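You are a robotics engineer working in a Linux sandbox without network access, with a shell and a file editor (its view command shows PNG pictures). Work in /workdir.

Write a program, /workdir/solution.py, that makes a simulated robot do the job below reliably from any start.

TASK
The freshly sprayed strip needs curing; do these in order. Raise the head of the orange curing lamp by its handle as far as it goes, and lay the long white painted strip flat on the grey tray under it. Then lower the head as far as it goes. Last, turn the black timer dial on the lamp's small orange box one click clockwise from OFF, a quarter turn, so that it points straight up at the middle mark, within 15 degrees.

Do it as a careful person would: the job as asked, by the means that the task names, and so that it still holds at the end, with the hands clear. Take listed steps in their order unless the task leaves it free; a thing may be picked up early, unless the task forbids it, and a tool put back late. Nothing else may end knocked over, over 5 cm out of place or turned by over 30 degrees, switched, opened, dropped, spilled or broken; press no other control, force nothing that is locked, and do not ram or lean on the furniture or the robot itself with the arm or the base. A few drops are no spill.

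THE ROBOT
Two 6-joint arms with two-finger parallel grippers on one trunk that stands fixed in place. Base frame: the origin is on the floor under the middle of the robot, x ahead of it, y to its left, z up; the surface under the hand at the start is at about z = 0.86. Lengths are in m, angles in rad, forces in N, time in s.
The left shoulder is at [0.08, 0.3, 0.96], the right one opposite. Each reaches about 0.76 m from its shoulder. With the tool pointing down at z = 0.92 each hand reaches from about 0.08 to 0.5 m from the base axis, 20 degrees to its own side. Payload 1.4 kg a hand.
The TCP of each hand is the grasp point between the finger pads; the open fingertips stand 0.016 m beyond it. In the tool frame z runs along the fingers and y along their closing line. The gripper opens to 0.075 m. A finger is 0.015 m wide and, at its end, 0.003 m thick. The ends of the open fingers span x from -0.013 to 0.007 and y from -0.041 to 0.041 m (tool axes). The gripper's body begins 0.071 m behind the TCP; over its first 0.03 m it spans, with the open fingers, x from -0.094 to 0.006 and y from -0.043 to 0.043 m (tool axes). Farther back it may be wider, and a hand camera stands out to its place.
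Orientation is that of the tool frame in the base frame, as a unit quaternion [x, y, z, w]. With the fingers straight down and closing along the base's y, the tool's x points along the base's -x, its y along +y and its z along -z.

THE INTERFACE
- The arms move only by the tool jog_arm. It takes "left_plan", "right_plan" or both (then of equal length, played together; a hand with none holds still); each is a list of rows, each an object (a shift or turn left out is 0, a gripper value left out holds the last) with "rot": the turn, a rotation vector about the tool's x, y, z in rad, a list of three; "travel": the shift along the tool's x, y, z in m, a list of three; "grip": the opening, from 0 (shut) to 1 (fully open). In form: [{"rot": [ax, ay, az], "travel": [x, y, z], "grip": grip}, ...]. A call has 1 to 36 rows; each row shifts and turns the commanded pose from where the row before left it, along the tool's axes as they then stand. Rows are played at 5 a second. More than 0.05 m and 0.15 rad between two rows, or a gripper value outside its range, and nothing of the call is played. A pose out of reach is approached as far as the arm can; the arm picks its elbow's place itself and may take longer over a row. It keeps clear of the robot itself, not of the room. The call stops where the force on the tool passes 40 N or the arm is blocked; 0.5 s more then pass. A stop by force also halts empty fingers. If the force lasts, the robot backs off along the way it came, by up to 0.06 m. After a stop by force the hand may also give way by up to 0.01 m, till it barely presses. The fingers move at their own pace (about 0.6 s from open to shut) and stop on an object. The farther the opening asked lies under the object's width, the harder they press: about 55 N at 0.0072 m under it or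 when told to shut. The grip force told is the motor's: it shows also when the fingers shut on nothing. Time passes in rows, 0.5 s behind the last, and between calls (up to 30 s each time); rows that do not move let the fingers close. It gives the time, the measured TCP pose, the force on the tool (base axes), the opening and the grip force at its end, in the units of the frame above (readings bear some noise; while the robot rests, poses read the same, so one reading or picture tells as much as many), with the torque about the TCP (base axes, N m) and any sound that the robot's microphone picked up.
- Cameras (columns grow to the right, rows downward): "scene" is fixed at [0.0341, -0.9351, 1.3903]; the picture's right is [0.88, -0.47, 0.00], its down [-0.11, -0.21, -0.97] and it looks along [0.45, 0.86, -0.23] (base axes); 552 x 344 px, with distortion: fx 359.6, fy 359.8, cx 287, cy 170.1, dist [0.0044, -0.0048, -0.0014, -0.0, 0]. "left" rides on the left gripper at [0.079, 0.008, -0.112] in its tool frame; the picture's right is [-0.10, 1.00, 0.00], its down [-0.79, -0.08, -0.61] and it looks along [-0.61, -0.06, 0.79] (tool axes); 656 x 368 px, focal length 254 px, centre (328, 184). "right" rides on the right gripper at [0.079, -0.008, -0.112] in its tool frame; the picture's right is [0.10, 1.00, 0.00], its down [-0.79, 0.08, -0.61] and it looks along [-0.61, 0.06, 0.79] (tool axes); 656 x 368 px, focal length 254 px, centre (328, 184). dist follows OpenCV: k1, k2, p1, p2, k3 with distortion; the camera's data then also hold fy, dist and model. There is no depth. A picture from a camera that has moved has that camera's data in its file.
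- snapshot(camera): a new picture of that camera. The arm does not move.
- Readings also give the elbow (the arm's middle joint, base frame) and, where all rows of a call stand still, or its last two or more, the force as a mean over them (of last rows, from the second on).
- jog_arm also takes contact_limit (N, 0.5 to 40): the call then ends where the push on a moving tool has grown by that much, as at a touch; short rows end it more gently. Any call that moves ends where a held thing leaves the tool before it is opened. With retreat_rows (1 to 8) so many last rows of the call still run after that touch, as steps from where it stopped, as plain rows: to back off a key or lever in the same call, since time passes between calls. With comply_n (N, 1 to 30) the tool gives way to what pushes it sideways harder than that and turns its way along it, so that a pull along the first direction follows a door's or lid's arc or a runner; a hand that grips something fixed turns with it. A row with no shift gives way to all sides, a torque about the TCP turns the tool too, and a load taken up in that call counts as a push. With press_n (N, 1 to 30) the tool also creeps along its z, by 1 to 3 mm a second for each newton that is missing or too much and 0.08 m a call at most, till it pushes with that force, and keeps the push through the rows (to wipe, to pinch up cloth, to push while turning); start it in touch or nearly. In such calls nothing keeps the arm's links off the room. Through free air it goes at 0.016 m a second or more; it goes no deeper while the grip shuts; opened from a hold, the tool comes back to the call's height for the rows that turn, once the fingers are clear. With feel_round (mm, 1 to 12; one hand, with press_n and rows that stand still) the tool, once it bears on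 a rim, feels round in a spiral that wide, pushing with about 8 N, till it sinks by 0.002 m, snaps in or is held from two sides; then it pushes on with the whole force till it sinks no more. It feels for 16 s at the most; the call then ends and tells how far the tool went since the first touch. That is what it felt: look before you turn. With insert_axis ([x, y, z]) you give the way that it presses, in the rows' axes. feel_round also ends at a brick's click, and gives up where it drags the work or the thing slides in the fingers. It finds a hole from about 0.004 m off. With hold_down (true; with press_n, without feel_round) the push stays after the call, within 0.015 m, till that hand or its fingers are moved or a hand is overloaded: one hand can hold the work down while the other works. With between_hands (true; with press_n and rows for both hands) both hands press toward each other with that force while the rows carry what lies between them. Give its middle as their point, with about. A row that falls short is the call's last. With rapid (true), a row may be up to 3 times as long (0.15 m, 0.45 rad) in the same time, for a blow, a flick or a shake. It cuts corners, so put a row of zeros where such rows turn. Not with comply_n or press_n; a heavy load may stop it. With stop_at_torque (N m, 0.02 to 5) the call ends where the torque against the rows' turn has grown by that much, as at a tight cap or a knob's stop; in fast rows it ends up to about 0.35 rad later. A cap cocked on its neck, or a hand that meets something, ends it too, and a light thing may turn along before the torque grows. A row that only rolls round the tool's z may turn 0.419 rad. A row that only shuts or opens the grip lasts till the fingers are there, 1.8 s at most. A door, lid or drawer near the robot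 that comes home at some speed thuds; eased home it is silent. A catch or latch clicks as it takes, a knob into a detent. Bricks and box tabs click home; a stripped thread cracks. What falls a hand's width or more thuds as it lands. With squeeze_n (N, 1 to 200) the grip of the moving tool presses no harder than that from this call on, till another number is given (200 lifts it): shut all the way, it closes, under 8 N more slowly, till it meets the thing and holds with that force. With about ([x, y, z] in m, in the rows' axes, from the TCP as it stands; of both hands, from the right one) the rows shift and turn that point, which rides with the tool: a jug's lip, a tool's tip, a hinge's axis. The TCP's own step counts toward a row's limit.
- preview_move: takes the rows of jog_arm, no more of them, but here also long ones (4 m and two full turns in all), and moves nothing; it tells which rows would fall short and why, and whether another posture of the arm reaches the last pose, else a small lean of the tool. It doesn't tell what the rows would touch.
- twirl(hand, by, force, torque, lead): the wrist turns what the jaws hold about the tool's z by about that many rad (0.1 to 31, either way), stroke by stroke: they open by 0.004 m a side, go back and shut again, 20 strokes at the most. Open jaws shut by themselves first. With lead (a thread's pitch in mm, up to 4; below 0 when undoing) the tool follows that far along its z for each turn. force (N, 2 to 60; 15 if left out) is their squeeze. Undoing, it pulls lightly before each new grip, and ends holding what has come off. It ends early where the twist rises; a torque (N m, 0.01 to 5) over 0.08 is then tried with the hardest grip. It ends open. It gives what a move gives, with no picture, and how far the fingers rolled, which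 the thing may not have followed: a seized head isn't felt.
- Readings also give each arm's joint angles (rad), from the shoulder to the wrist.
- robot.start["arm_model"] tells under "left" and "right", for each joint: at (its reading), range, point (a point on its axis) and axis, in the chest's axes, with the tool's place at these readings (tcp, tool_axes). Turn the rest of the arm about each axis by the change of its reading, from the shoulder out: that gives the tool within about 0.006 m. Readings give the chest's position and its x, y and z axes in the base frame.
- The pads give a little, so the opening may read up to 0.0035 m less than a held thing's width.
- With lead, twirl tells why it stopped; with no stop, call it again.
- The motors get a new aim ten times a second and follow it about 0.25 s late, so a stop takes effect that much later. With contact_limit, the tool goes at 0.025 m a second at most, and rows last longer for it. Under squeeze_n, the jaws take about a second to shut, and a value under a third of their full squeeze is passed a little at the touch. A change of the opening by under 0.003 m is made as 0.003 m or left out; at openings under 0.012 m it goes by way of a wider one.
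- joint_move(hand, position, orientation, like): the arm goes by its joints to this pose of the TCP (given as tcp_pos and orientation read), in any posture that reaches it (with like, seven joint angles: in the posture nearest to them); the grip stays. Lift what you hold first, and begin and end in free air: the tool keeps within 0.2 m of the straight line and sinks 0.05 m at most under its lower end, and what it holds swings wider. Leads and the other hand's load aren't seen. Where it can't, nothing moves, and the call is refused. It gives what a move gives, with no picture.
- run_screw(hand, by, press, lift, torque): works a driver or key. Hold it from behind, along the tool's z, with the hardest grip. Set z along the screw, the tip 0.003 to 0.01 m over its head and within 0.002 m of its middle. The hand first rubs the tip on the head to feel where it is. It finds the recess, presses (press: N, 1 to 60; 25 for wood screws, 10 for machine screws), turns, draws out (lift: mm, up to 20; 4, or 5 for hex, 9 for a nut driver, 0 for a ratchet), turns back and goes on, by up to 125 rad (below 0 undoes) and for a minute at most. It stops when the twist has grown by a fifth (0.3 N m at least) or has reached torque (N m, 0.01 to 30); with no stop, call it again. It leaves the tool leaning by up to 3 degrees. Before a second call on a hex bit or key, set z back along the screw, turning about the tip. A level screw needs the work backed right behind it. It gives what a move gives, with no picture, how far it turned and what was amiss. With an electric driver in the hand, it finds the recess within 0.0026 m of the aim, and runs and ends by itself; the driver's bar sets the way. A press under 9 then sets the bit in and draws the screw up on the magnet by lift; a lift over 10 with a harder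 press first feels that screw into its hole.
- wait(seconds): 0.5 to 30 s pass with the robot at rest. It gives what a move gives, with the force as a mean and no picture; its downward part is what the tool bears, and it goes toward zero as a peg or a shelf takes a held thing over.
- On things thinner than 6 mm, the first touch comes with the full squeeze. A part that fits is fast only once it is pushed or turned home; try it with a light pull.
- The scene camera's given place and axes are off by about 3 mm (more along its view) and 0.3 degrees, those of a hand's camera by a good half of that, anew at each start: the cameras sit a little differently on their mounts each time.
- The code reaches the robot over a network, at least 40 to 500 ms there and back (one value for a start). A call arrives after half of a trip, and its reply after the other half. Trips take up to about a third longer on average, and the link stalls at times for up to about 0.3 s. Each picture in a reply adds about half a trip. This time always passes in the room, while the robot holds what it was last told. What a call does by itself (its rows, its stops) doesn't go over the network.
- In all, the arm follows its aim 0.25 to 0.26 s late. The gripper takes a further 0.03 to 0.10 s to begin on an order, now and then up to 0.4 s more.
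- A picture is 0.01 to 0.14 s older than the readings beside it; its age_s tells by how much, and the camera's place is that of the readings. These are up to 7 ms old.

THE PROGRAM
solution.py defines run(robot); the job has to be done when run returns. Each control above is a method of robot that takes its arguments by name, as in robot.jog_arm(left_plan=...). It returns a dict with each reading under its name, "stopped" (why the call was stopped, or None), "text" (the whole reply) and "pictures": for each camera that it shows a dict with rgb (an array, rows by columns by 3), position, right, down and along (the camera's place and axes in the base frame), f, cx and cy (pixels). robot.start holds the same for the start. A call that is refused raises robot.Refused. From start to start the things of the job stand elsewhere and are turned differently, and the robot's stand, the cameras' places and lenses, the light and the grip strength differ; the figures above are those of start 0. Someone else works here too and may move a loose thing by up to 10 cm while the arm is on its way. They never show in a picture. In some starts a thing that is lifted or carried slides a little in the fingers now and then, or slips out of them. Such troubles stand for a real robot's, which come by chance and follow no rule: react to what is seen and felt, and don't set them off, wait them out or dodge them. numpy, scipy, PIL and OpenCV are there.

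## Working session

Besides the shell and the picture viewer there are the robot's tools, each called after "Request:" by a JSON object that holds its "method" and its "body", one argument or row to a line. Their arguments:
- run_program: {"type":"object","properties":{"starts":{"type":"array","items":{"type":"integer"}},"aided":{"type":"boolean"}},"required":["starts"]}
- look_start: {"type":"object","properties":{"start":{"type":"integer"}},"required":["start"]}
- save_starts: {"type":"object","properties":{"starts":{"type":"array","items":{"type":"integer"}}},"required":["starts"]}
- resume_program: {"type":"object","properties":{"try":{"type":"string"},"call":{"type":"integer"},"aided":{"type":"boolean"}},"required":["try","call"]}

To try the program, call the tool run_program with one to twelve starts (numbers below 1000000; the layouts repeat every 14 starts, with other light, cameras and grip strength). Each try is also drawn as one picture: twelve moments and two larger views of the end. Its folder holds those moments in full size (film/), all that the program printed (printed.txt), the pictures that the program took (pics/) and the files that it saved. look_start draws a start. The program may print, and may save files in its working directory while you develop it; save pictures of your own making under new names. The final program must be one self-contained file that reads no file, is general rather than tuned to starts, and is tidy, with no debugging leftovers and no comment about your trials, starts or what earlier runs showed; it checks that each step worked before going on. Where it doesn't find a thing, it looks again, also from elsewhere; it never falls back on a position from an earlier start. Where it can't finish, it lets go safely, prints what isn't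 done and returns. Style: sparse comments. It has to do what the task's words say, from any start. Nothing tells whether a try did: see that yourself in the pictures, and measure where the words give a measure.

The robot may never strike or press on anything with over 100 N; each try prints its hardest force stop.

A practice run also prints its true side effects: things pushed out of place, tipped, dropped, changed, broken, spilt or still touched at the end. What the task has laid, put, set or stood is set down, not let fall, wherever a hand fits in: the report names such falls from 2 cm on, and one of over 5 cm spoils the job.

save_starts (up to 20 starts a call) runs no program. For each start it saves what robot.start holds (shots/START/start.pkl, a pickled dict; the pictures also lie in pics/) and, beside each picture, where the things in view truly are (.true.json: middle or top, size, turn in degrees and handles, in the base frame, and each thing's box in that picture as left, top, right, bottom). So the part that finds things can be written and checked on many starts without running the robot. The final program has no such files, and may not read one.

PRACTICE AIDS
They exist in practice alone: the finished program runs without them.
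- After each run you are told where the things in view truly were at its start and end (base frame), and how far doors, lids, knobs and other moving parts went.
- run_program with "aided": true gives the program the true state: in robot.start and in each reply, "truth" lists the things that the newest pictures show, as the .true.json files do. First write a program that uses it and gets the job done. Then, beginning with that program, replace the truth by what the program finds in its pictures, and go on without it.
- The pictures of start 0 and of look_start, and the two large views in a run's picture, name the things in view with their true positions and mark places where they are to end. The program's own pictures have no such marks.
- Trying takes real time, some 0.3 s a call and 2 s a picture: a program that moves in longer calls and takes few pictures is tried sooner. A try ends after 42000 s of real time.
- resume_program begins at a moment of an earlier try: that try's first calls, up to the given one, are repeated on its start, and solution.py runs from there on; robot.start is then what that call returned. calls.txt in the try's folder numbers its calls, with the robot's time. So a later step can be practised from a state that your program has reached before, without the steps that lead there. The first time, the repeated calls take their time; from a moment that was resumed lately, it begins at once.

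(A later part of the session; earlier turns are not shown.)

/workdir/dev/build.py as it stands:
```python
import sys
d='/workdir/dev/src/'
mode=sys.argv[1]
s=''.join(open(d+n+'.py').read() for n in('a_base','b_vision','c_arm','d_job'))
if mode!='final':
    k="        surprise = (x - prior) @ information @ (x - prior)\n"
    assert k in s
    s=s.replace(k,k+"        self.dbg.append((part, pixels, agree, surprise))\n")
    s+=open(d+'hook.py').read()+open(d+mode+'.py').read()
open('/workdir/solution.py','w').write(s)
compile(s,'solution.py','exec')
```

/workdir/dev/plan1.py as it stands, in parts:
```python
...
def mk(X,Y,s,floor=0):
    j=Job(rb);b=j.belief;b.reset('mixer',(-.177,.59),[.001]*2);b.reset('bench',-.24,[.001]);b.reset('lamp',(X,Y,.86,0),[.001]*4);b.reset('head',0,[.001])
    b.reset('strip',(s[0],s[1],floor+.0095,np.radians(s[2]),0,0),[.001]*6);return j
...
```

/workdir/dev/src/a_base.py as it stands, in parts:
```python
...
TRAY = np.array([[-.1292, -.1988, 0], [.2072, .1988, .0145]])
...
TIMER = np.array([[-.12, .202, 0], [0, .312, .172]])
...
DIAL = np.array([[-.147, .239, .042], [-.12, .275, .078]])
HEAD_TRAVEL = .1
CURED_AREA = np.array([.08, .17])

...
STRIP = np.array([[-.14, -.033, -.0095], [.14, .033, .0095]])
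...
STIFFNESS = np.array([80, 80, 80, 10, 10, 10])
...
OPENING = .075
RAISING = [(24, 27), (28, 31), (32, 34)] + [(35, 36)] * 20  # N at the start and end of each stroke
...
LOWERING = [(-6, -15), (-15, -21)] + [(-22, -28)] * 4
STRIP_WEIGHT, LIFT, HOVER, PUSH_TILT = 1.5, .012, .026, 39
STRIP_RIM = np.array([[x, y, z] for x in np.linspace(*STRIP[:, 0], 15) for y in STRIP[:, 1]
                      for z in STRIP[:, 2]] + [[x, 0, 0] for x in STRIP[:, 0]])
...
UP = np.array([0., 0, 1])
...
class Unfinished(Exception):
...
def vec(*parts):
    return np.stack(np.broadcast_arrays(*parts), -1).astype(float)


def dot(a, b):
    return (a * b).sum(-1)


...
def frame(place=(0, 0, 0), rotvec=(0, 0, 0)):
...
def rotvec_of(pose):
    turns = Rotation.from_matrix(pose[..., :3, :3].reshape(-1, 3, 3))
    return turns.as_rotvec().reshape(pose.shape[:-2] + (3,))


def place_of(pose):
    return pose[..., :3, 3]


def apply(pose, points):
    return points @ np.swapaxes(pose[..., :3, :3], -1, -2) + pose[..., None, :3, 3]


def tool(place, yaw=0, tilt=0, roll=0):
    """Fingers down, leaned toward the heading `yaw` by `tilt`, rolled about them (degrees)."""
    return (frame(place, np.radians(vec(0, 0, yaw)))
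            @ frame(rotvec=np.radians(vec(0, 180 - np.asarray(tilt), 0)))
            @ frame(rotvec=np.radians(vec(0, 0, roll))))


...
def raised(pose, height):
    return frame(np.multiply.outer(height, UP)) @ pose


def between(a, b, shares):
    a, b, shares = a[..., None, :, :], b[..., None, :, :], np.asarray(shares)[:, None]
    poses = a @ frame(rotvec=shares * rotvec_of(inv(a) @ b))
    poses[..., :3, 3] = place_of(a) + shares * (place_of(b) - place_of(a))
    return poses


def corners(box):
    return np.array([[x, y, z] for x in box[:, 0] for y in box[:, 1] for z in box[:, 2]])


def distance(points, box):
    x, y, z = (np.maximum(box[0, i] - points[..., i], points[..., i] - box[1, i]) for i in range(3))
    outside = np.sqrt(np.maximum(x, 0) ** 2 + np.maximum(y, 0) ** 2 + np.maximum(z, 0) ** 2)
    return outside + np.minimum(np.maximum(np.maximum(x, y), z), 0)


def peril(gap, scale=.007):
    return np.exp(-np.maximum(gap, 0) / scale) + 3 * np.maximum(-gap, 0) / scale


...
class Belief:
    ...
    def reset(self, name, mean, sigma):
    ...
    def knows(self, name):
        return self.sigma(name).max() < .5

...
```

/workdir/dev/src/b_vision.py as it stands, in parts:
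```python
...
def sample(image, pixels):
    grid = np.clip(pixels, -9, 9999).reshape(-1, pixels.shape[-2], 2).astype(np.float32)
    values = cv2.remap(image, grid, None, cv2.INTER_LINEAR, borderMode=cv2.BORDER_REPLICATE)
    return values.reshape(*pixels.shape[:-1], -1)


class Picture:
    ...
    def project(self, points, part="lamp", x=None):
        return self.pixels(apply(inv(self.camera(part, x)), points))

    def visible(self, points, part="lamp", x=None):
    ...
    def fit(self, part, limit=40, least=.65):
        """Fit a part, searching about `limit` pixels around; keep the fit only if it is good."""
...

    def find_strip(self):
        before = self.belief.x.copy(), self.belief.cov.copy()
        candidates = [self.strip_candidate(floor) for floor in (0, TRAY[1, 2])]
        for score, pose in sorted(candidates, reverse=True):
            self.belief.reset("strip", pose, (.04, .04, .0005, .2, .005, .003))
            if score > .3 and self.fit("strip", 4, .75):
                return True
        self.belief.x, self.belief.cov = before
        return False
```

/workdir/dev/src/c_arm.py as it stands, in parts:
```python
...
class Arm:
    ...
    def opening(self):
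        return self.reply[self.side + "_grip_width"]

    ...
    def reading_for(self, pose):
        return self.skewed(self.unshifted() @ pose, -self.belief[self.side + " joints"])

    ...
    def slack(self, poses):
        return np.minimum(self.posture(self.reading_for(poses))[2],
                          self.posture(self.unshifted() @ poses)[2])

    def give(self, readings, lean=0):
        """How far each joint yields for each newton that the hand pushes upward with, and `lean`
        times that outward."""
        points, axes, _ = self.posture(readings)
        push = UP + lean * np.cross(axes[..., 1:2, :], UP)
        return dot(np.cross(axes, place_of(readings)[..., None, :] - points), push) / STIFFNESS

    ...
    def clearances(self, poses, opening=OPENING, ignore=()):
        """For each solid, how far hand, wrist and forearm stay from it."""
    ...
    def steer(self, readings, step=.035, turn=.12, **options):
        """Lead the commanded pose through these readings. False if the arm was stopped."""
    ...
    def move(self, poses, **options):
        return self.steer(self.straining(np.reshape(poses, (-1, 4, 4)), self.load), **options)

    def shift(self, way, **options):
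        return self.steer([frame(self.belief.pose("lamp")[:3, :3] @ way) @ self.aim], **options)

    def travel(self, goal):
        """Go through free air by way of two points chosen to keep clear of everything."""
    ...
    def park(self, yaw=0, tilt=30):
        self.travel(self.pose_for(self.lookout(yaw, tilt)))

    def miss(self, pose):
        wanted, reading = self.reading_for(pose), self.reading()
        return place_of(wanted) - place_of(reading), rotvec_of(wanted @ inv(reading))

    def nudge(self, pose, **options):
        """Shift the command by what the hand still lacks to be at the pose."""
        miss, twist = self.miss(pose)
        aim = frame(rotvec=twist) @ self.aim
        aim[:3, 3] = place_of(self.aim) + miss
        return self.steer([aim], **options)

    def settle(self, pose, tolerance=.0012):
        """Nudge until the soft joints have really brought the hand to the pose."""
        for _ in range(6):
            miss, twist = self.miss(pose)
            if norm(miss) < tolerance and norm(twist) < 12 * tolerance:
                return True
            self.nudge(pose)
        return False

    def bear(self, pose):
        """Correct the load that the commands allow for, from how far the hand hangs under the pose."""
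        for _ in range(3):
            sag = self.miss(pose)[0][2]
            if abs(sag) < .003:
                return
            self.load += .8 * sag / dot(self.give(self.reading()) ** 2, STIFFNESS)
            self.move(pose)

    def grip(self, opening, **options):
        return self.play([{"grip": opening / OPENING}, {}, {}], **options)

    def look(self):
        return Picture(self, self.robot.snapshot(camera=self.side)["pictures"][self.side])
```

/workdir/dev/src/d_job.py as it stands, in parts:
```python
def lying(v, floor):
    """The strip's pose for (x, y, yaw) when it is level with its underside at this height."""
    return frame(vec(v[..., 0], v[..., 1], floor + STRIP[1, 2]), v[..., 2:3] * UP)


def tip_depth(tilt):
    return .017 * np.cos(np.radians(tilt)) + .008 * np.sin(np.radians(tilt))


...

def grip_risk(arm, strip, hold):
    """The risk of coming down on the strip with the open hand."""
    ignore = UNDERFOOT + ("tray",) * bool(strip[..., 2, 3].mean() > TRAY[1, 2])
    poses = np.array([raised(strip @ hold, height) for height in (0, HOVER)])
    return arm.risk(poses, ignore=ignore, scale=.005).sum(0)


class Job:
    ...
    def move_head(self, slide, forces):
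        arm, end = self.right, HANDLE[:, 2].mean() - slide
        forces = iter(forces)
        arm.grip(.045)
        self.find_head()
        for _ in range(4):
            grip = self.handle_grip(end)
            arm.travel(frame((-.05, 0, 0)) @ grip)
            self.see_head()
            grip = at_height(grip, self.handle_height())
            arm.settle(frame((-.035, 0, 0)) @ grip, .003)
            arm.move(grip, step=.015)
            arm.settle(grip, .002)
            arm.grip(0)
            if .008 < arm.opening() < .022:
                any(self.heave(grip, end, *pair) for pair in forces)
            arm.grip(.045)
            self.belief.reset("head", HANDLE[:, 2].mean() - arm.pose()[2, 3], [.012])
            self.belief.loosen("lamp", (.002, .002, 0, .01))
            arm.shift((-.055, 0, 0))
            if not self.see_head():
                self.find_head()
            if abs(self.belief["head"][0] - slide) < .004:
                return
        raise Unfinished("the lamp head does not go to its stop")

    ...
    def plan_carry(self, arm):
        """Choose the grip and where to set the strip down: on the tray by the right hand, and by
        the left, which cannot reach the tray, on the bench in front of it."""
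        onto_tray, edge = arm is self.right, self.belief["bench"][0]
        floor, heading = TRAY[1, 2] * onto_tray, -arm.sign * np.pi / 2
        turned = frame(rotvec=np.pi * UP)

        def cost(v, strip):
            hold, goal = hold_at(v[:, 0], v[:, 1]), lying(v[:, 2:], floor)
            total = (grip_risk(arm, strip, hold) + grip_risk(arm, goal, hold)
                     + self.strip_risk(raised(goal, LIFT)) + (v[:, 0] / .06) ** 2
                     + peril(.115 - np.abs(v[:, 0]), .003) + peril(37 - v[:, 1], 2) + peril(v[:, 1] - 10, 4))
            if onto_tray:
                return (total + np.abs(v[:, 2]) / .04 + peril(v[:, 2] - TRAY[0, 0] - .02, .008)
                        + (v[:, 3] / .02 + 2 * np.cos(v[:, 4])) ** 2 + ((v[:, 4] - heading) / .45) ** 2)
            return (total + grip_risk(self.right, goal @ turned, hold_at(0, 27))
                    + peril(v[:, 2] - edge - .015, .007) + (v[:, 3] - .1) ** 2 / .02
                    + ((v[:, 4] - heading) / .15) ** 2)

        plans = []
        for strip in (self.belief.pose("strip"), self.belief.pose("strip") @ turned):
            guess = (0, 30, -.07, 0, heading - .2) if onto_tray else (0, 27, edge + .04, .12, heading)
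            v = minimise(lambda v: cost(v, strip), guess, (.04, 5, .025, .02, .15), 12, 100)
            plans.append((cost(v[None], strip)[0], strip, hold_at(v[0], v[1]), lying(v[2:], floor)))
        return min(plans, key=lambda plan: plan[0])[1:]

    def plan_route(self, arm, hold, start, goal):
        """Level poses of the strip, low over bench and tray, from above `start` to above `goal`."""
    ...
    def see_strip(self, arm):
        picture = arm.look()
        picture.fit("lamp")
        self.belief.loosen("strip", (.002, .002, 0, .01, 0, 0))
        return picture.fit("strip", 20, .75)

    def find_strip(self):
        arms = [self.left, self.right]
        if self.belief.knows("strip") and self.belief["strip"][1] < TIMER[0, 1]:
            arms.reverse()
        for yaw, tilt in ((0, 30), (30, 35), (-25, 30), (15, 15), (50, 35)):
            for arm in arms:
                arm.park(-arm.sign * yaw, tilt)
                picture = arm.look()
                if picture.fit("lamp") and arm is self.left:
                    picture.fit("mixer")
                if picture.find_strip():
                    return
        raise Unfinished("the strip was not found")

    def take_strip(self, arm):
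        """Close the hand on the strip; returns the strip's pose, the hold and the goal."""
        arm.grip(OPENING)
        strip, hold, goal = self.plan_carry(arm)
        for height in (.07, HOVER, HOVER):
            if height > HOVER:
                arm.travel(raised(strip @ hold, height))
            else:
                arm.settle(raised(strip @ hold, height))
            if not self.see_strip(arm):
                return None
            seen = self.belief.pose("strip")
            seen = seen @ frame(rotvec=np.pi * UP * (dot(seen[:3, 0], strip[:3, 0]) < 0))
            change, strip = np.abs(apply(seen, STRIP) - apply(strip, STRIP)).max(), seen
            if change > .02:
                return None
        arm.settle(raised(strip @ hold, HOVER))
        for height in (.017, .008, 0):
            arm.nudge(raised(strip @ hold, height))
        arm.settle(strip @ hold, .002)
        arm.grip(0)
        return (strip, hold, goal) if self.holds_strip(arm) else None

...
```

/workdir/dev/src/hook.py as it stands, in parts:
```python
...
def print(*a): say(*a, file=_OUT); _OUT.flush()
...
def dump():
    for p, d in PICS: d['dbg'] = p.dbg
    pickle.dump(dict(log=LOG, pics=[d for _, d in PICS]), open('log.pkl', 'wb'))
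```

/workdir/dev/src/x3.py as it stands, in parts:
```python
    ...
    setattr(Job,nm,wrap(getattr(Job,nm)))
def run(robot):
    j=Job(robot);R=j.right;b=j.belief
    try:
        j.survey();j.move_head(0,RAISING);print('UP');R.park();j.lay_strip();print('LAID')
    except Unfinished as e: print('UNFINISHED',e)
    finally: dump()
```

View /workdir/m.png

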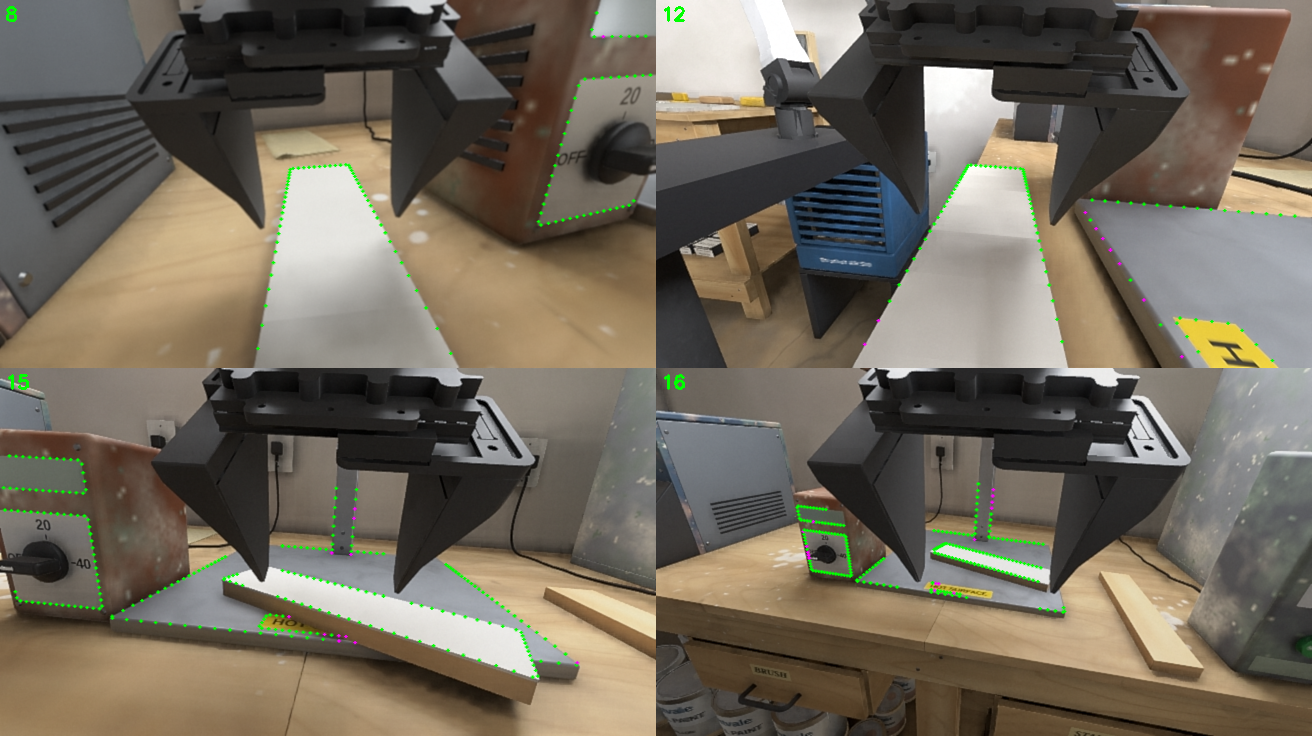

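```bash
cd /workdir; awk '/pic 19 strip/,/pic 22 lamp/' runs/012_start2/dev.txt | cut -c1-190 | sed -n '1,60p' | awk 'NR<5||NR>22'
```

```text
    pic 19 strip OK q1.00 n73 s2 [ -1.7 -46.1  24.3] [73.4  0.1 -0. ]
  r t221.1 n4 at [ -80.3 -138.5   69.1] lag [-108.8   27.5  -38.1] [ -2.   -1.1 -29.6] F [-7.4  1.2  0. ] w75.0  
  r t222.0 n3 at [ -82.4 -137.8   63.7] lag [-158.7   38.7  -36.1] [ -3.4  -1.1 -42.8] F [-6.1 -0.2  0.5] w75.0  
  r t222.9 n3 at [ -83.2 -138.4   59.5] lag [-209.3   49.3  -38.4] [ -4.4  -0.8 -55.6] F [-1.4  0.9  0.4] w75.0  
  r t236.8 n5 at [-134.1 -249.8   56.4] lag [-1162.9  -408.   -117.8] [ -20.6    6.5 -148.7] F [10.8 -4.2  1.4] w75.0  
  r t237.6 n6 at [-138.  -258.2   56.2] lag [-1268.8  -518.9  -124.4] [ -24.5    7.2 -151. ] F [ 4.6 -1.9  0.8] w75.0  
  r t238.5 n6 at [-142.  -267.4   56. ] lag [-1378.7  -639.2  -131.2] [ -28.4    6.4 -153.3] F [ 6.2 -2.8  1.2] w75.0  
  r t239.4 n6 at [-146.9 -276.7   56.6] lag [-1493.5  -768.8  -128.5] [ -33.3    5.7 -155.6] F [11.2 -6.3  2.1] w75.0  
  r t240.3 n6 at [-149.3 -278.9   59.3] lag [-1610.9  -900.7  -114.2] [ -38.4    5.6 -157. ] F [11.9 -4.5  1.9] w75.0  
  r t241.2 n7 at [-153.6 -278.7   64.9] lag [-1732.7 -1032.5   -86.5] [ -42.4    5.9 -156.3] F [2.6 4.6 0.9] w75.0  
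  r t242.2 n7 at [-156.5 -279.1   71.1] lag [-1857.6 -1164.7   -52.8] [ -47.1    3.4 -153.9] F [-0.6 12.   0. ] w75.0  
  r t243.1 n7 at [-159.3 -279.2   79.5] lag [-1985.5 -1296.9   -11. ] [ -51.2   -2.  -149.9] F [13.9  5.   3.2] w75.0  
  r t243.9 n7 at [-161.8 -279.2   83.8] lag [-2115.9 -1429.2    35. ] [ -61.1  -11.7 -141.7] F [ 8.2 11.2  3.4] w75.0  
  r t244.8 n7 at [-160.9 -279.6   87.7] lag [-2245.5 -1561.8    84.8] [ -71.7  -22.7 -131.6] F [12.3  8.6  3.2] w75.0  
  r t245.7 n7 at [-161.  -279.9   87.7] lag [-2375.2 -1694.7   134.6] [ -83.6  -36.  -118. ] F [ 8.9 12.7 -0.8] w75.0  
  r t246.6 n7 at [-161.1 -280.3   87.7] lag [-2505.  -1828.    184.4] [ -93.5  -48.4 -102.7] F [10.6 11.3  0.3] w75.0  
  r t248.3 n3 at [-161.1 -280.3   87.7] lag [-2505.  -1828.    184.4] [ -93.5  -48.4 -102.7] F [10.1 12.5 -1. ] w0.0  
  r t250.0 n3 at [-161.1 -280.3   87.7] lag [-2505.  -1828.    184.4] [ -93.5  -48.4 -102.7] F [11.2 12.5  0.1] w74.8  
  r t251.4 n4 at [-154.8 -278.8   88.4] lag [-2498.6 -1826.3   154.3] [ -95.2  -46.3 -103.7] F [-1.1 12.5 -1.8] w74.8  
  r t252.9 n99 at [-186.2 -297.6   25.6] lag [ 211.7 -219.1 -193.5] [ -3.9 -19.8  63.9] F [-3.4  3.7  0.1] w74.8 stopped in row 4 (right hand): the force on the tool passed its limit at 40 
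>> find_strip
  r t258.2 n15 at [-398.4  -79.7  215.7] lag [ 1.1  1.2 -2.2] [0.1 0.5 0. ] F [-0.5 -1.6 -2. ] w74.8  
    pic 22 lamp OK q0.90 n199 s2 [ 690.9 -169.2  859.7] [0.1]
```

```bash
cd /workdir/dev; python3 - <<'E'
s=open('src/c_arm.py').read()
a=s.index('    def miss(self'); b=s.index('    def bear(self')
s=s[:a]+'''    def miss(self, pose):
        wanted, reading = self.reading_for(pose), self.reading()
        return place_of(wanted) - place_of(reading), rotvec_of(wanted @ inv(reading))

    def nudge(self, pose, spare=0, **options):
        """Shift the command by what the hand lacks to be at the pose, sparing a small error in
        height. False if the hand does not follow."""
        miss, twist = self.miss(pose)
        miss[2] *= abs(miss[2]) > spare
        aim = frame(rotvec=twist) @ self.aim
        aim[:3, 3] = place_of(self.aim) + miss
        if norm(place_of(aim) - place_of(self.reading_for(pose))) > .045 + .01 * self.load:
            self.adrift = True
            return False
        return self.steer([aim], **options)

    def settle(self, pose, across=.0015, height=.0035):
        """Nudge until the soft joints have really brought the hand to the pose."""
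        for _ in range(7):
            miss, twist = self.miss(pose)
            if norm(miss[:2]) < across and abs(miss[2]) < height and norm(twist) < 12 * across:
                return True
            if not self.nudge(pose, height / 2):
                return False
        return norm(self.miss(pose)[0] / [across, across, height]) < 2

'''+s[b:]
s=s.replace('''            if abs(sag) < .003:
                return
            self.load += .8 * sag / dot(self.give(self.reading()) ** 2, STIFFNESS)
''','''            if -.006 < sag < .003:
                return
            self.load += .8 * sag / dot(self.give(self.reading()) ** 2, STIFFNESS)
            self.load = np.clip(self.load, 0, 6)
''')
open('src/c_arm.py','w').write(s)

s=open('src/b_vision.py').read()
s=s.rstrip('\n')+'''

    def pointer(self):
        """The angle of the dial's white line in degrees, clockwise from OFF; None if unseen."""
        angles = np.radians(np.arange(-60, 240, 1.5))[:, None, None, None]
        shifts = vec(0, *np.mgrid[-3:3.1:.5, -3:3.1:.5].reshape(2, -1, 1, 1)) / 1000
        along, across = np.linspace(.002, .014, 9), np.array([[-.0035], [0], [.0035]])
        spots = DIAL_FACE + shifts + vec(0, along * np.cos(angles) - across * np.sin(angles),
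                                         along * np.sin(angles) + across * np.cos(angles))
        if not self.visible(spots[::20, 0, 1, -1]).all():
            return None
        shine = sample(self.features, self.project(spots).reshape(len(angles), -1, 2))[..., 0]
        shine = shine.reshape(spots.shape[:-1])
        ridge = shine[:, :, 1] - np.maximum(shine[:, :, 0], shine[:, :, 2])
        score = (ridge.mean(-1) - ridge.std(-1)).max(1)
        return np.degrees(angles.ravel()[score.argmax()]) if score.max() > .25 else None
'''
s+='\n\n'
open('src/b_vision.py','w').write(s)

s=open('src/a_base.py').read()
s=s.replace('''HEAD_TRAVEL = .1
''','''DIAL_FACE = np.array([-.147, .257, .06])
HEAD_TRAVEL = .1
''').replace("1.5, .012, .026, 39","1.5, .012, .029, 39")
open('src/a_base.py','w').write(s)

s=open('src/d_job.py').read()
s=s.replace("arm.settle(frame((-.035, 0, 0)) @ grip, .003)","arm.settle(frame((-.035, 0, 0)) @ grip, .003, .004)").replace("arm.settle(grip, .002)","arm.settle(grip, .002, .003)")
s=s.replace('''                return (total + np.abs(v[:, 2]) / .04 + peril(v[:, 2] - TRAY[0, 0] - .02, .008)
                        + (v[:, 3] / .02 + 2 * np.cos(v[:, 4])) ** 2 + ((v[:, 4] - heading) / .45) ** 2)
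''','''                skew = heading - v[:, 4]
                return (total + np.abs(v[:, 2]) / .08 + 3 * peril(v[:, 2] - TRAY[0, 0] - .012, .008)
                        + ((v[:, 3] + .5 * v[:, 2] * skew) / .02) ** 2 + (skew / .2) ** 2)
''')
s=s.replace('''        return min(plans, key=lambda plan: plan[0])[1:]
''','''        _, strip, hold, goal = min(plans, key=lambda plan: plan[0])
        return (strip, hold, goal) if grip_risk(arm, strip, hold) + grip_risk(arm, goal, hold) < 4 else None
''')
a=s.index('    def take_strip')
s=s[:a]+'''    def take_strip(self, arm, strip, hold):
        """Close the hand on the strip, looking again on the way down. Returns where it lay."""
        arm.grip(OPENING)
        arm.travel(raised(strip @ hold, .07))
        for _ in range(4):
            if not self.see_strip(arm):
                return None
            seen = self.belief.pose("strip")
            seen = seen @ frame(rotvec=np.pi * UP * (dot(seen[:3, 0], strip[:3, 0]) < 0))
            change, strip = np.abs(apply(seen, STRIP) - apply(strip, STRIP)).max(), seen
            hover = raised(strip @ hold, HOVER)
            if change < .002 and norm(arm.miss(hover)[0] * [1, 1, .4]) < .0025:
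                break
            if change > .02 or not arm.settle(hover):
                return None
        for height in (.018, .009, .001):
            if not arm.nudge(raised(strip @ hold, height)):
                return None
        if not arm.settle(strip @ hold, .0025, .004):
            return None
        arm.grip(0)
        return strip if self.holds_strip(arm) else None

    def holds_strip(self, arm):
        return abs(arm.opening() - 2 * STRIP[1, 1]) < .006

    def carry_strip(self, arm, strip, hold, goal):
        strip = self.take_strip(arm, strip, hold)
        if strip is not None:
            route = self.plan_route(arm, hold, strip, goal) @ hold
            arm.load = STRIP_WEIGHT
            for poses in np.split(route, [1, 6, 11, 16]):
                if (not arm.move(poses, step=.02) or not self.holds_strip(arm)
                        or norm(arm.miss(poses[-1])[0][:2]) > .02):
                    break
                arm.bear(poses[-1])
            else:
                arm.settle(route[-1], .003, .007)
            self.set_down(arm, hold)
        arm.grip(OPENING)
        arm.shift((0, 0, HOVER + .005), step=.012)
        arm.park()

    def set_down(self, arm, hold):
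        strip, arm.load = arm.pose() @ inv(hold), 0
        spot = np.r_[strip[:2, 3], np.arctan2(strip[1, 0], strip[0, 0])]
        over_tray = (distance(apply(strip, STRIP_RIM) * [1, 1, 0], TRAY) <= 0).any()
        rest = lying(spot, TRAY[1, 2] * over_tray)
        self.belief.reset("strip", (*place_of(rest), spot[2], 0, 0), [.005] * 6)
        if self.holds_strip(arm):
            arm.move(raised(rest @ hold, -.003), step=.006)

    def skew(self):
        """How far the strip is turned from lying along the lamp head."""
        return np.pi / 2 - self.belief["strip"][3] % np.pi

    def push_strip(self):
        """The right hand cannot carry the strip far onto the tray, so two fingertips slide it on.
        They are set off toward the end that trails, which squares it up."""
        arm = self.right

        def fingertips(x, y):
            return tool((x - tip_depth(90 - PUSH_TILT), y, TRAY[1, 2] + .005 + tip_depth(PUSH_TILT)), 0, PUSH_TILT)

        def behind():
            (x, y), skew = self.belief["strip"][:2], self.skew()
            return fingertips(x - STRIP[1, 1] - .09 * abs(skew) - .015,
                              y + STRIP[1, 1] * skew - np.clip(.15 * skew, -.028, .028))

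        arm.grip(OPENING)
        arm.travel(raised(behind(), .06))
        if self.see_strip(arm):
            start = behind()
            end = fingertips(-STRIP[1, 1], start[1, 3])
            arm.move(raised(start, .01))
            arm.settle(start, .003, .003)
            steps = int(abs(end[0, 3] - start[0, 3]) / .02) + 1
            for pose in between(start, end, np.arange(1, steps + 1) / steps):
                if not arm.nudge(pose, step=.008) or norm(arm.miss(pose)[0]) > .015:
                    break
            arm.move(frame((-.03, 0, .01)) @ arm.pose())
        arm.park()

    def strip_within(self, area):
        """Whether the strip lies flat on the tray, inside this half length and half width."""
        rim = apply(self.belief.pose("strip"), corners(STRIP)[::2])
        return (np.abs(rim[:, :2]) < area).all() and np.abs(rim[:, 2] - TRAY[1, 2]).max() < .004

    def lay_strip(self):
        for _ in range(14):
            self.find_strip()
            (x, y), skew = self.belief["strip"][:2], self.skew()
            short = self.strip_within(np.inf) and x < -.015 and abs(skew) < .6
            if short and abs(y + .5 * x * skew) < .016 and abs(skew) < .1 - 3.5 * x:
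                self.push_strip()
            elif self.strip_within(CURED_AREA - .003):
                return
            else:
                for arm in self.nearer_first():
                    plan = self.plan_carry(arm)
                    if plan:
                        self.carry_strip(arm, *plan)
                        break
                else:
                    if not short:
                        break
                    self.push_strip()
        self.find_strip()
        if not self.strip_within(CURED_AREA + .025):
            raise Unfinished("the strip does not lie on the tray under the head")

    def read_dial(self):
        arm = self.left
        arm.grip(OPENING)
        for back, turn in ((.05, 90), (.08, 70), (.035, 80), (.12, 90)):
            arm.travel(dial_grip(turn, back))
            picture = arm.look()
            angle = picture.pointer() if picture.fit("lamp", least=.5) else None
            if angle is not None:
                return angle
        raise Unfinished("the timer's pointer was not seen")

    def set_timer(self):
        arm = self.left
        for _ in range(4):
            angle = self.read_dial()
            if abs(angle - 90) < 8:
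                return
            arm.grip(.032)
            arm.travel(dial_grip(angle, .035))
            arm.look().fit("lamp", 10, .5)
            arm.settle(dial_grip(angle, .025), .002, .003)
            arm.nudge(dial_grip(angle), step=.008)
            arm.settle(dial_grip(angle), .002, .003)
            arm.grip(0)
            if .006 < arm.opening() < .016:
                arm.move(dial_grip(np.linspace(angle, 90, 19)[1:]))
                arm.settle(dial_grip(90), .003, .004)
            arm.grip(.032)
            arm.shift((-.04, 0, 0), step=.012)
        raise Unfinished("the timer does not point at the middle mark")
'''
s=s.replace('''        arms = [self.left, self.right]
        if self.belief.knows("strip") and self.belief["strip"][1] < TIMER[0, 1]:
            arms.reverse()
        for yaw, tilt in ((0, 30), (30, 35), (-25, 30), (15, 15), (50, 35)):
            for arm in arms:
''','''        for yaw, tilt in ((0, 30), (30, 35), (-25, 30), (15, 15), (50, 35)):
            for arm in self.nearer_first():
''')
s=s.replace('''    def find_strip(self):''','''    def nearer_first(self):
        past_timer = self.belief.knows("strip") and self.belief["strip"][1] < TIMER[0, 1]
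        return (self.right, self.left) if past_timer else (self.left, self.right)

    def find_strip(self):''')
s=s.replace('''def grip_risk(''','''def dial_grip(angle, back=0):
    """The hand on the dial's bar at this angle, slanted so that it stays clear of the bench."""
    return frame(DIAL_FACE, vec(np.radians(angle - 90), 0, 0)) @ tool((-.005 - back, 0, .006), 0, 55)


def grip_risk(''')
open('src/d_job.py','w').write(s)
E
cat > plan2.py <<'E'
from plan1 import *
np.set_printoptions(precision=0)
for X in(.59,.69):
 for Y in(-.22,-.17):
  j=mk(X,Y,(0,0,90),.0145);L=j.left;j.belief.reset('head',.1,[.001])
  for back in(0,.035,.05,.12):
    T=dial_grip(np.arange(0,91,15.),back);print(X,Y,back,'slack',L.slack(T)*1000,'clr',L.clearances(T,.032 if back<.04 else .075,('dial',)).min(0)*1000,L.clearances(T,.032,('dial',)).argmin(0))
E
python3 plan2.py; python3 plan1.py | grep '^  '
```

```text
0.59 -0.22 0 slack [-23.  34.  91. 119. 149. 148. 121.] clr [14. 15. 15. 15. 15. 15. 15.] [0 3 3 3 3 3 3]
0.59 -0.22 0.035 slack [-40.  23.  65.  93. 126. 139. 113.] clr [14. 30. 40. 42. 45. 49. 50.] [0 0 0 0 0 0 3]
0.59 -0.22 0.05 slack [-47.  19.  53.  82. 116. 135. 110.] clr [-1. 11. 22. 27. 34. 43. 53.] [0 0 0 0 0 0 0]
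0.59 -0.22 0.12 slack [-91. -20.   2.  39.  80. 114.  93.] clr [26. 27. 31. 35. 41. 49. 57.] [0 0 0 0 0 0 0]
0.59 -0.17 0 slack [-32.  29.  75.  97. 125. 153. 132.] clr [14. 15. 15. 15. 15. 15. 15.] [0 3 3 3 3 3 3]
0.59 -0.17 0.035 slack [-52.  17.  43.  69.  99. 130. 124.] clr [14. 30. 40. 42. 45. 49. 50.] [0 0 0 0 0 0 3]
0.59 -0.17 0.05 slack [-61.  12.  30.  57.  88. 121. 121.] clr [-1. 11. 22. 27. 34. 43. 53.] [0 0 0 0 0 0 0]
0.59 -0.17 0.12 slack [-126.  -49.  -26.    9.   48.   87.  101.] clr [26. 27. 31. 35. 41. 49. 57.] [0 0 0 0 0 0 0]
0.69 -0.22 0 slack [ 21.  68. 115. 157. 162. 136. 110.] clr [14. 15. 15. 15. 15. 15. 15.] [0 3 3 3 3 3 3]
0.69 -0.22 0.035 slack [  6.  56. 105. 149. 187. 160. 132.] clr [14. 30. 40. 42. 45. 49. 50.] [0 0 0 0 0 0 3]
0.69 -0.22 0.05 slack [ -0.  51. 101. 147. 185. 158. 130.] clr [-1. 11. 22. 27. 34. 43. 53.] [0 0 0 0 0 0 0]
0.69 -0.22 0.12 slack [-32.  28.  78. 104. 136. 143. 116.] clr [26. 27. 31. 35. 41. 49. 57.] [0 0 0 0 0 0 0]
0.69 -0.17 0 slack [ 15.  64. 112. 153. 182. 159. 137.] clr [14. 15. 15. 15. 15. 15. 15.] [0 3 3 3 3 3 3]
0.69 -0.17 0.035 slack [ -1.  52. 102. 146. 177. 174. 144.] clr [14. 30. 40. 42. 45. 49. 50.] [0 0 0 0 0 0 3]
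0.69 -0.17 0.05 slack [ -8.  46.  99. 141. 165. 171. 141.] clr [-1. 11. 22. 27. 34. 43. 53.] [0 0 0 0 0 0 0]
0.69 -0.17 0.12 slack [-43.  22.  57.  81. 109. 139. 128.] clr [26. 27. 31. 35. 41. 49. 57.] [0 0 0 0 0 0 0]
           r [-205.  140.   90.] off -6 tilt 31 goal [-91.   3.  87.] grip clr 34 slack 107 route: hand 18 slack 17 strip 12 edge 35 0.7 0.8s
           r [-202.  104.   90.] off -5 tilt 29 goal [-48.   1.  89.] grip clr 32 slack 119 route: hand 18 slack 21 strip 12 edge 38 0.8 0.9s
           r [-206.  133.   91.] off -41 tilt 35 goal [-104.   12.   76.] grip clr 35 slack 67 route: hand 18 slack 12 strip 12 edge 34 0.8 1.2s
           r [-203.  105.   90.] off -10 tilt 31 goal [-91.   2.  87.] grip clr 32 slack 103 route: hand 18 slack 17 strip 12 edge 37 0.8 1.2s
           r [-210.  155.   91.] off -33 tilt 34 goal [-105.   15.   75.] grip clr 39 slack 74 route: hand 18 slack 12 strip 12 edge 30 0.8 1.3s
           r [-204.  122.   91.] off -6 tilt 30 goal [-91.   3.  87.] grip clr 33 slack 108 route: hand 18 slack 17 strip 12 edge 36 0.8 1.1s
           r [-210.  152.   91.] off -33 tilt 34 goal [-105.   15.   75.] grip clr 38 slack 74 route: hand 18 slack 12 strip 12 edge 30 0.8 1.2s
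           r [-201.   88.   90.] off -7 tilt 30 goal [-49.   0.  89.] grip clr 30 slack 124 route: hand 18 slack 21 strip 12 edge 39 0.8 1.1s
           r [-208.  115.   91.] off -33 tilt 34 goal [-105.   15.   75.] grip clr 36 slack 78 route: hand 18 slack 11 strip 12 edge 32 0.7 1.0s
           r [-209.   79.   92.] off -33 tilt 34 goal [-105.   15.   75.] grip clr 38 slack 81 route: hand 18 slack 11 strip 12 edge 31 0.6 1.0s
           r [-206.   68.   91.] off -32 tilt 34 goal [-104.   15.   75.] grip clr 34 slack 77 route: hand 18 slack 11 strip 12 edge 34 0.7 1.1s
           r [-209.  157.   93.] off -33 tilt 34 goal [-105.   15.   75.] grip clr 37 slack 68 route: hand 18 slack 11 strip 12 edge 31 0.6 1.1s
           r [-206.  133.   91.] off -40 tilt 35 goal [-104.   12.   76.] grip clr 35 slack 67 route: hand 18 slack 12 strip 12 edge 34 0.8 1.2s
           r [-206.  127.   91.] off -40 tilt 34 goal [-104.   13.   76.] grip clr 35 slack 68 route: hand 18 slack 11 strip 12 edge 34 0.8 1.2s
```

```bash
cd /workdir/dev; python3 - <<'E'
s=open('src/d_job.py').read()
s=s.replace('''            arm.grip(.032)
            arm.travel(dial_grip(angle, .035))
''','''            # Near the robot the wrist cannot roll all the way back; the closing jaws make up for it.
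            angle += min(range(15), key=lambda turn: turn / 15 + peril(arm.slack(dial_grip(angle + turn, .03))))
            arm.grip(.036)
            arm.travel(dial_grip(angle, .03))
''').replace("if .006 < arm.opening() < .016:","if .006 < arm.opening() < .02:").replace('''            arm.grip(.032)
            arm.shift((-.04''','''            arm.grip(.036)
            arm.shift((-.04''').replace("arm.settle(dial_grip(angle, .025), .002, .003)","arm.settle(dial_grip(angle, .03), .002, .003)")
s+='''

def run(robot):
    job = Job(robot)
    steps = [("find the lamp", job.survey),
             ("raise the lamp head", lambda: job.move_head(0, RAISING)),
             ("lay the strip on the tray", job.lay_strip),
             ("lower the lamp head", lambda: job.move_head(HEAD_TRAVEL, LOWERING)),
             ("set the timer", job.set_timer)]
    try:
        while steps:
            steps[0][1]()
            steps.pop(0)
    except (Unfinished, robot.Refused) as reason:
        print(f"Stopped: {reason}. Not done: {', '.join(name for name, _ in steps)}.")
'''
s=s.replace('''            if abs(self.belief["head"][0] - slide) < .004:
                return
''','''            if abs(self.belief["head"][0] - slide) < .004:
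                return arm.park()
''').replace('''            if abs(angle - 90) < 8:
                return
''','''            if abs(angle - 90) < 8:
                return arm.park()
''')
open('src/d_job.py','w').write(s)
E
cat > src/x4.py <<'E'
for nm in('find_strip','take_strip','carry_strip','push_strip','plan_carry','plan_route','move_head','set_timer','read_dial','set_down','heave'):
    def wrap(f,nm=nm):
        def g(self,*a,**k):
            print('>>',nm);r=f(self,*a,**k)
            if nm=='plan_carry' and r: print('   hold',place_of(r[1])*1000,'tilt %.0f'%np.degrees(np.arccos(-r[1][2,2])),'goal',place_of(r[2])*1000,np.degrees(rotvec_of(r[2])))
            if nm=='read_dial': print('   dial',r)
            if nm=='take_strip' and r is None: print('   TAKE FAILED')
            return r
        return g
    setattr(Job,nm,wrap(getattr(Job,nm)))
_run=run
def run(robot):
    try: _run(robot)
    finally: dump()
E
python3 build.py x4
```

```text
(no output)
```

Request:
{"method": "run_program", "body": {
  "starts": [11,9],
  "aided": true
}}

```text
start 11: the program ran to its end; ended at 326 s after 162 calls; force stops 8, the hardest at 40 N; side effects: none; picture: runs/013_start11/film.png
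truly, at the start (base frame, m): curing lamp head middle [0.729, -0.22, 1.206], slid to 0.055 (shut 0.0, open 0.1); sprayed toe strip middle [0.687, 0.215, 0.869], turned -167.0 degrees; curing tray top [0.69, -0.22, 0.875], turned -90.0 degrees; curing timer middle [0.559, 0.037, 0.92], turned to -0.0 degrees (shut 0.0, open 180.0); mixer stop button middle [0.531, 0.43, 0.967], slid to -0.0 (shut 0.0, open 0.004); mixer start button middle [0.531, 0.5, 0.967], slid to -0.0 (shut 0.0, open 0.004); bare filler strip middle [0.61, -0.56, 0.869], turned -180.0 degrees; mix time dial middle [0.542, 0.62, 0.988], turned to 60.0 degrees (shut 0.0, open 120.0); brush drawer middle [0.623, 0.1, 0.674], slid to 0.0 (shut 0.0, open 0.32); standoff drawer middle [0.623, -0.5, 0.674], slid to 0.0 (shut 0.0, open 0.32); curing lamp middle [0.73, -0.164, 1.127], turned -90.0 degrees; paint mixer middle [0.69, 0.52, 0.995], turned -90.0 degrees; spray button middle [0.485, -0.713, 0.93], slid to -0.0 (shut 0.0, open 0.004); booth fan switch middle [0.479, -0.713, 1.025], turned to 0.0 degrees (shut 0.0, open 90.0)
truly, at the end (base frame, m): curing lamp head middle [0.729, -0.22, 1.26], slid to 0.0013 (shut 0.0, open 0.1); sprayed toe strip middle [0.687, 0.215, 0.869], turned -167.0 degrees; curing tray top [0.69, -0.22, 0.875], turned -90.0 degrees; curing timer middle [0.559, 0.037, 0.92], turned to 0.0 degrees (shut 0.0, open 180.0); mixer stop button middle [0.531, 0.43, 0.967], slid to -0.0 (shut 0.0, open 0.004); mixer start button middle [0.531, 0.5, 0.967], slid to -0.0 (shut 0.0, open 0.004)
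truly, parts that move: curing lamp head slides from 0 (shut) to 100 (open) mm: 55 at the start, 1.2 to 55.8 on the way, 1.3 at the end; curing timer turns from 0 (shut) to 180 (open) degrees: -0 at the start, -0 to -0 on the way, 0 at the end; mixer stop button slides from 0 (shut) to 4 (open) mm: -0 at the start, -0 to -0 on the way, -0 at the end; mixer start button slides from 0 (shut) to 4 (open) mm: -0 at the start, -0 to -0 on the way, -0 at the end; mix time dial turns from 0 (shut) to 120 (open) degrees: 60 at the start, 60 to 60 on the way, 60 at the end; brush drawer slides from 0 (shut) to 320 (open) mm: 0 at the start, 0 to 0 on the way, 0 at the end; standoff drawer slides from 0 (shut) to 320 (open) mm: 0 at the start, 0 to 0 on the way, 0 at the end; spray button slides from 0 (shut) to 4 (open) mm: -0 at the start, -0 to -0 on the way, -0 at the end

start 9: the program ran to its end; ended at 217 s after 113 calls; force stops 0; side effects: none; picture: runs/013_start9/film.png
truly, at the start (base frame, m): curing lamp head middle [0.629, -0.17, 1.206], slid to 0.055 (shut 0.0, open 0.1); sprayed toe strip middle [0.5, 0.274, 0.869], turned 35.0 degrees; curing tray top [0.59, -0.17, 0.875], turned -90.0 degrees; curing timer middle [0.459, 0.087, 0.92], turned to -0.0 degrees (shut 0.0, open 180.0); bare filler strip middle [0.51, -0.51, 0.869], turned -180.0 degrees; standoff drawer middle [0.523, -0.45, 0.674], slid to 0.0 (shut 0.0, open 0.32); brush drawer middle [0.523, 0.15, 0.674], slid to 0.0 (shut 0.0, open 0.32); curing lamp middle [0.63, -0.114, 1.127], turned -90.0 degrees; paint mixer middle [0.59, 0.57, 0.995], turned -90.0 degrees; paint mixer lid middle [0.628, 0.57, 1.14], turned to -0.0 degrees (shut 0.0, open 100.0)
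truly, at the end (base frame, m): curing lamp head middle [0.629, -0.17, 1.161], slid to 0.1 (shut 0.0, open 0.1); sprayed toe strip middle [0.589, -0.169, 0.884], turned -90.0 degrees; curing tray top [0.59, -0.17, 0.875], turned -90.0 degrees; curing timer middle [0.459, 0.087, 0.92], turned to 88.5 degrees (shut 0.0, open 180.0); bare filler strip middle [0.51, -0.51, 0.869], turned -180.0 degrees; curing lamp middle [0.63, -0.114, 1.127], turned -90.0 degrees
truly, parts that move: curing lamp head slides from 0 (shut) to 100 (open) mm: 55 at the start, 0 to 100 on the way, 100 at the end; curing timer turns from 0 (shut) to 180 (open) degrees: -0 at the start, -0 to 88.6 on the way, 88.5 at the end; standoff drawer slides from 0 (shut) to 320 (open) mm: 0 at the start, 0 to 0 on the way, 0 at the end; brush drawer slides from 0 (shut) to 320 (open) mm: 0 at the start, 0 to 0 on the way, 0 at the end; paint mixer lid turns from 0 (shut) to 100 (open) degrees: -0 at the start, -0 to -0 on the way, -0 at the end; mixer stop button slides from 0 (shut) to 4 (open) mm: -0 at the start, -0 to -0 on the way, -0 at the end; mixer start button slides from 0 (shut) to 4 (open) mm: -0 at the start, -0 to -0 on the way, -0 at the end
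```

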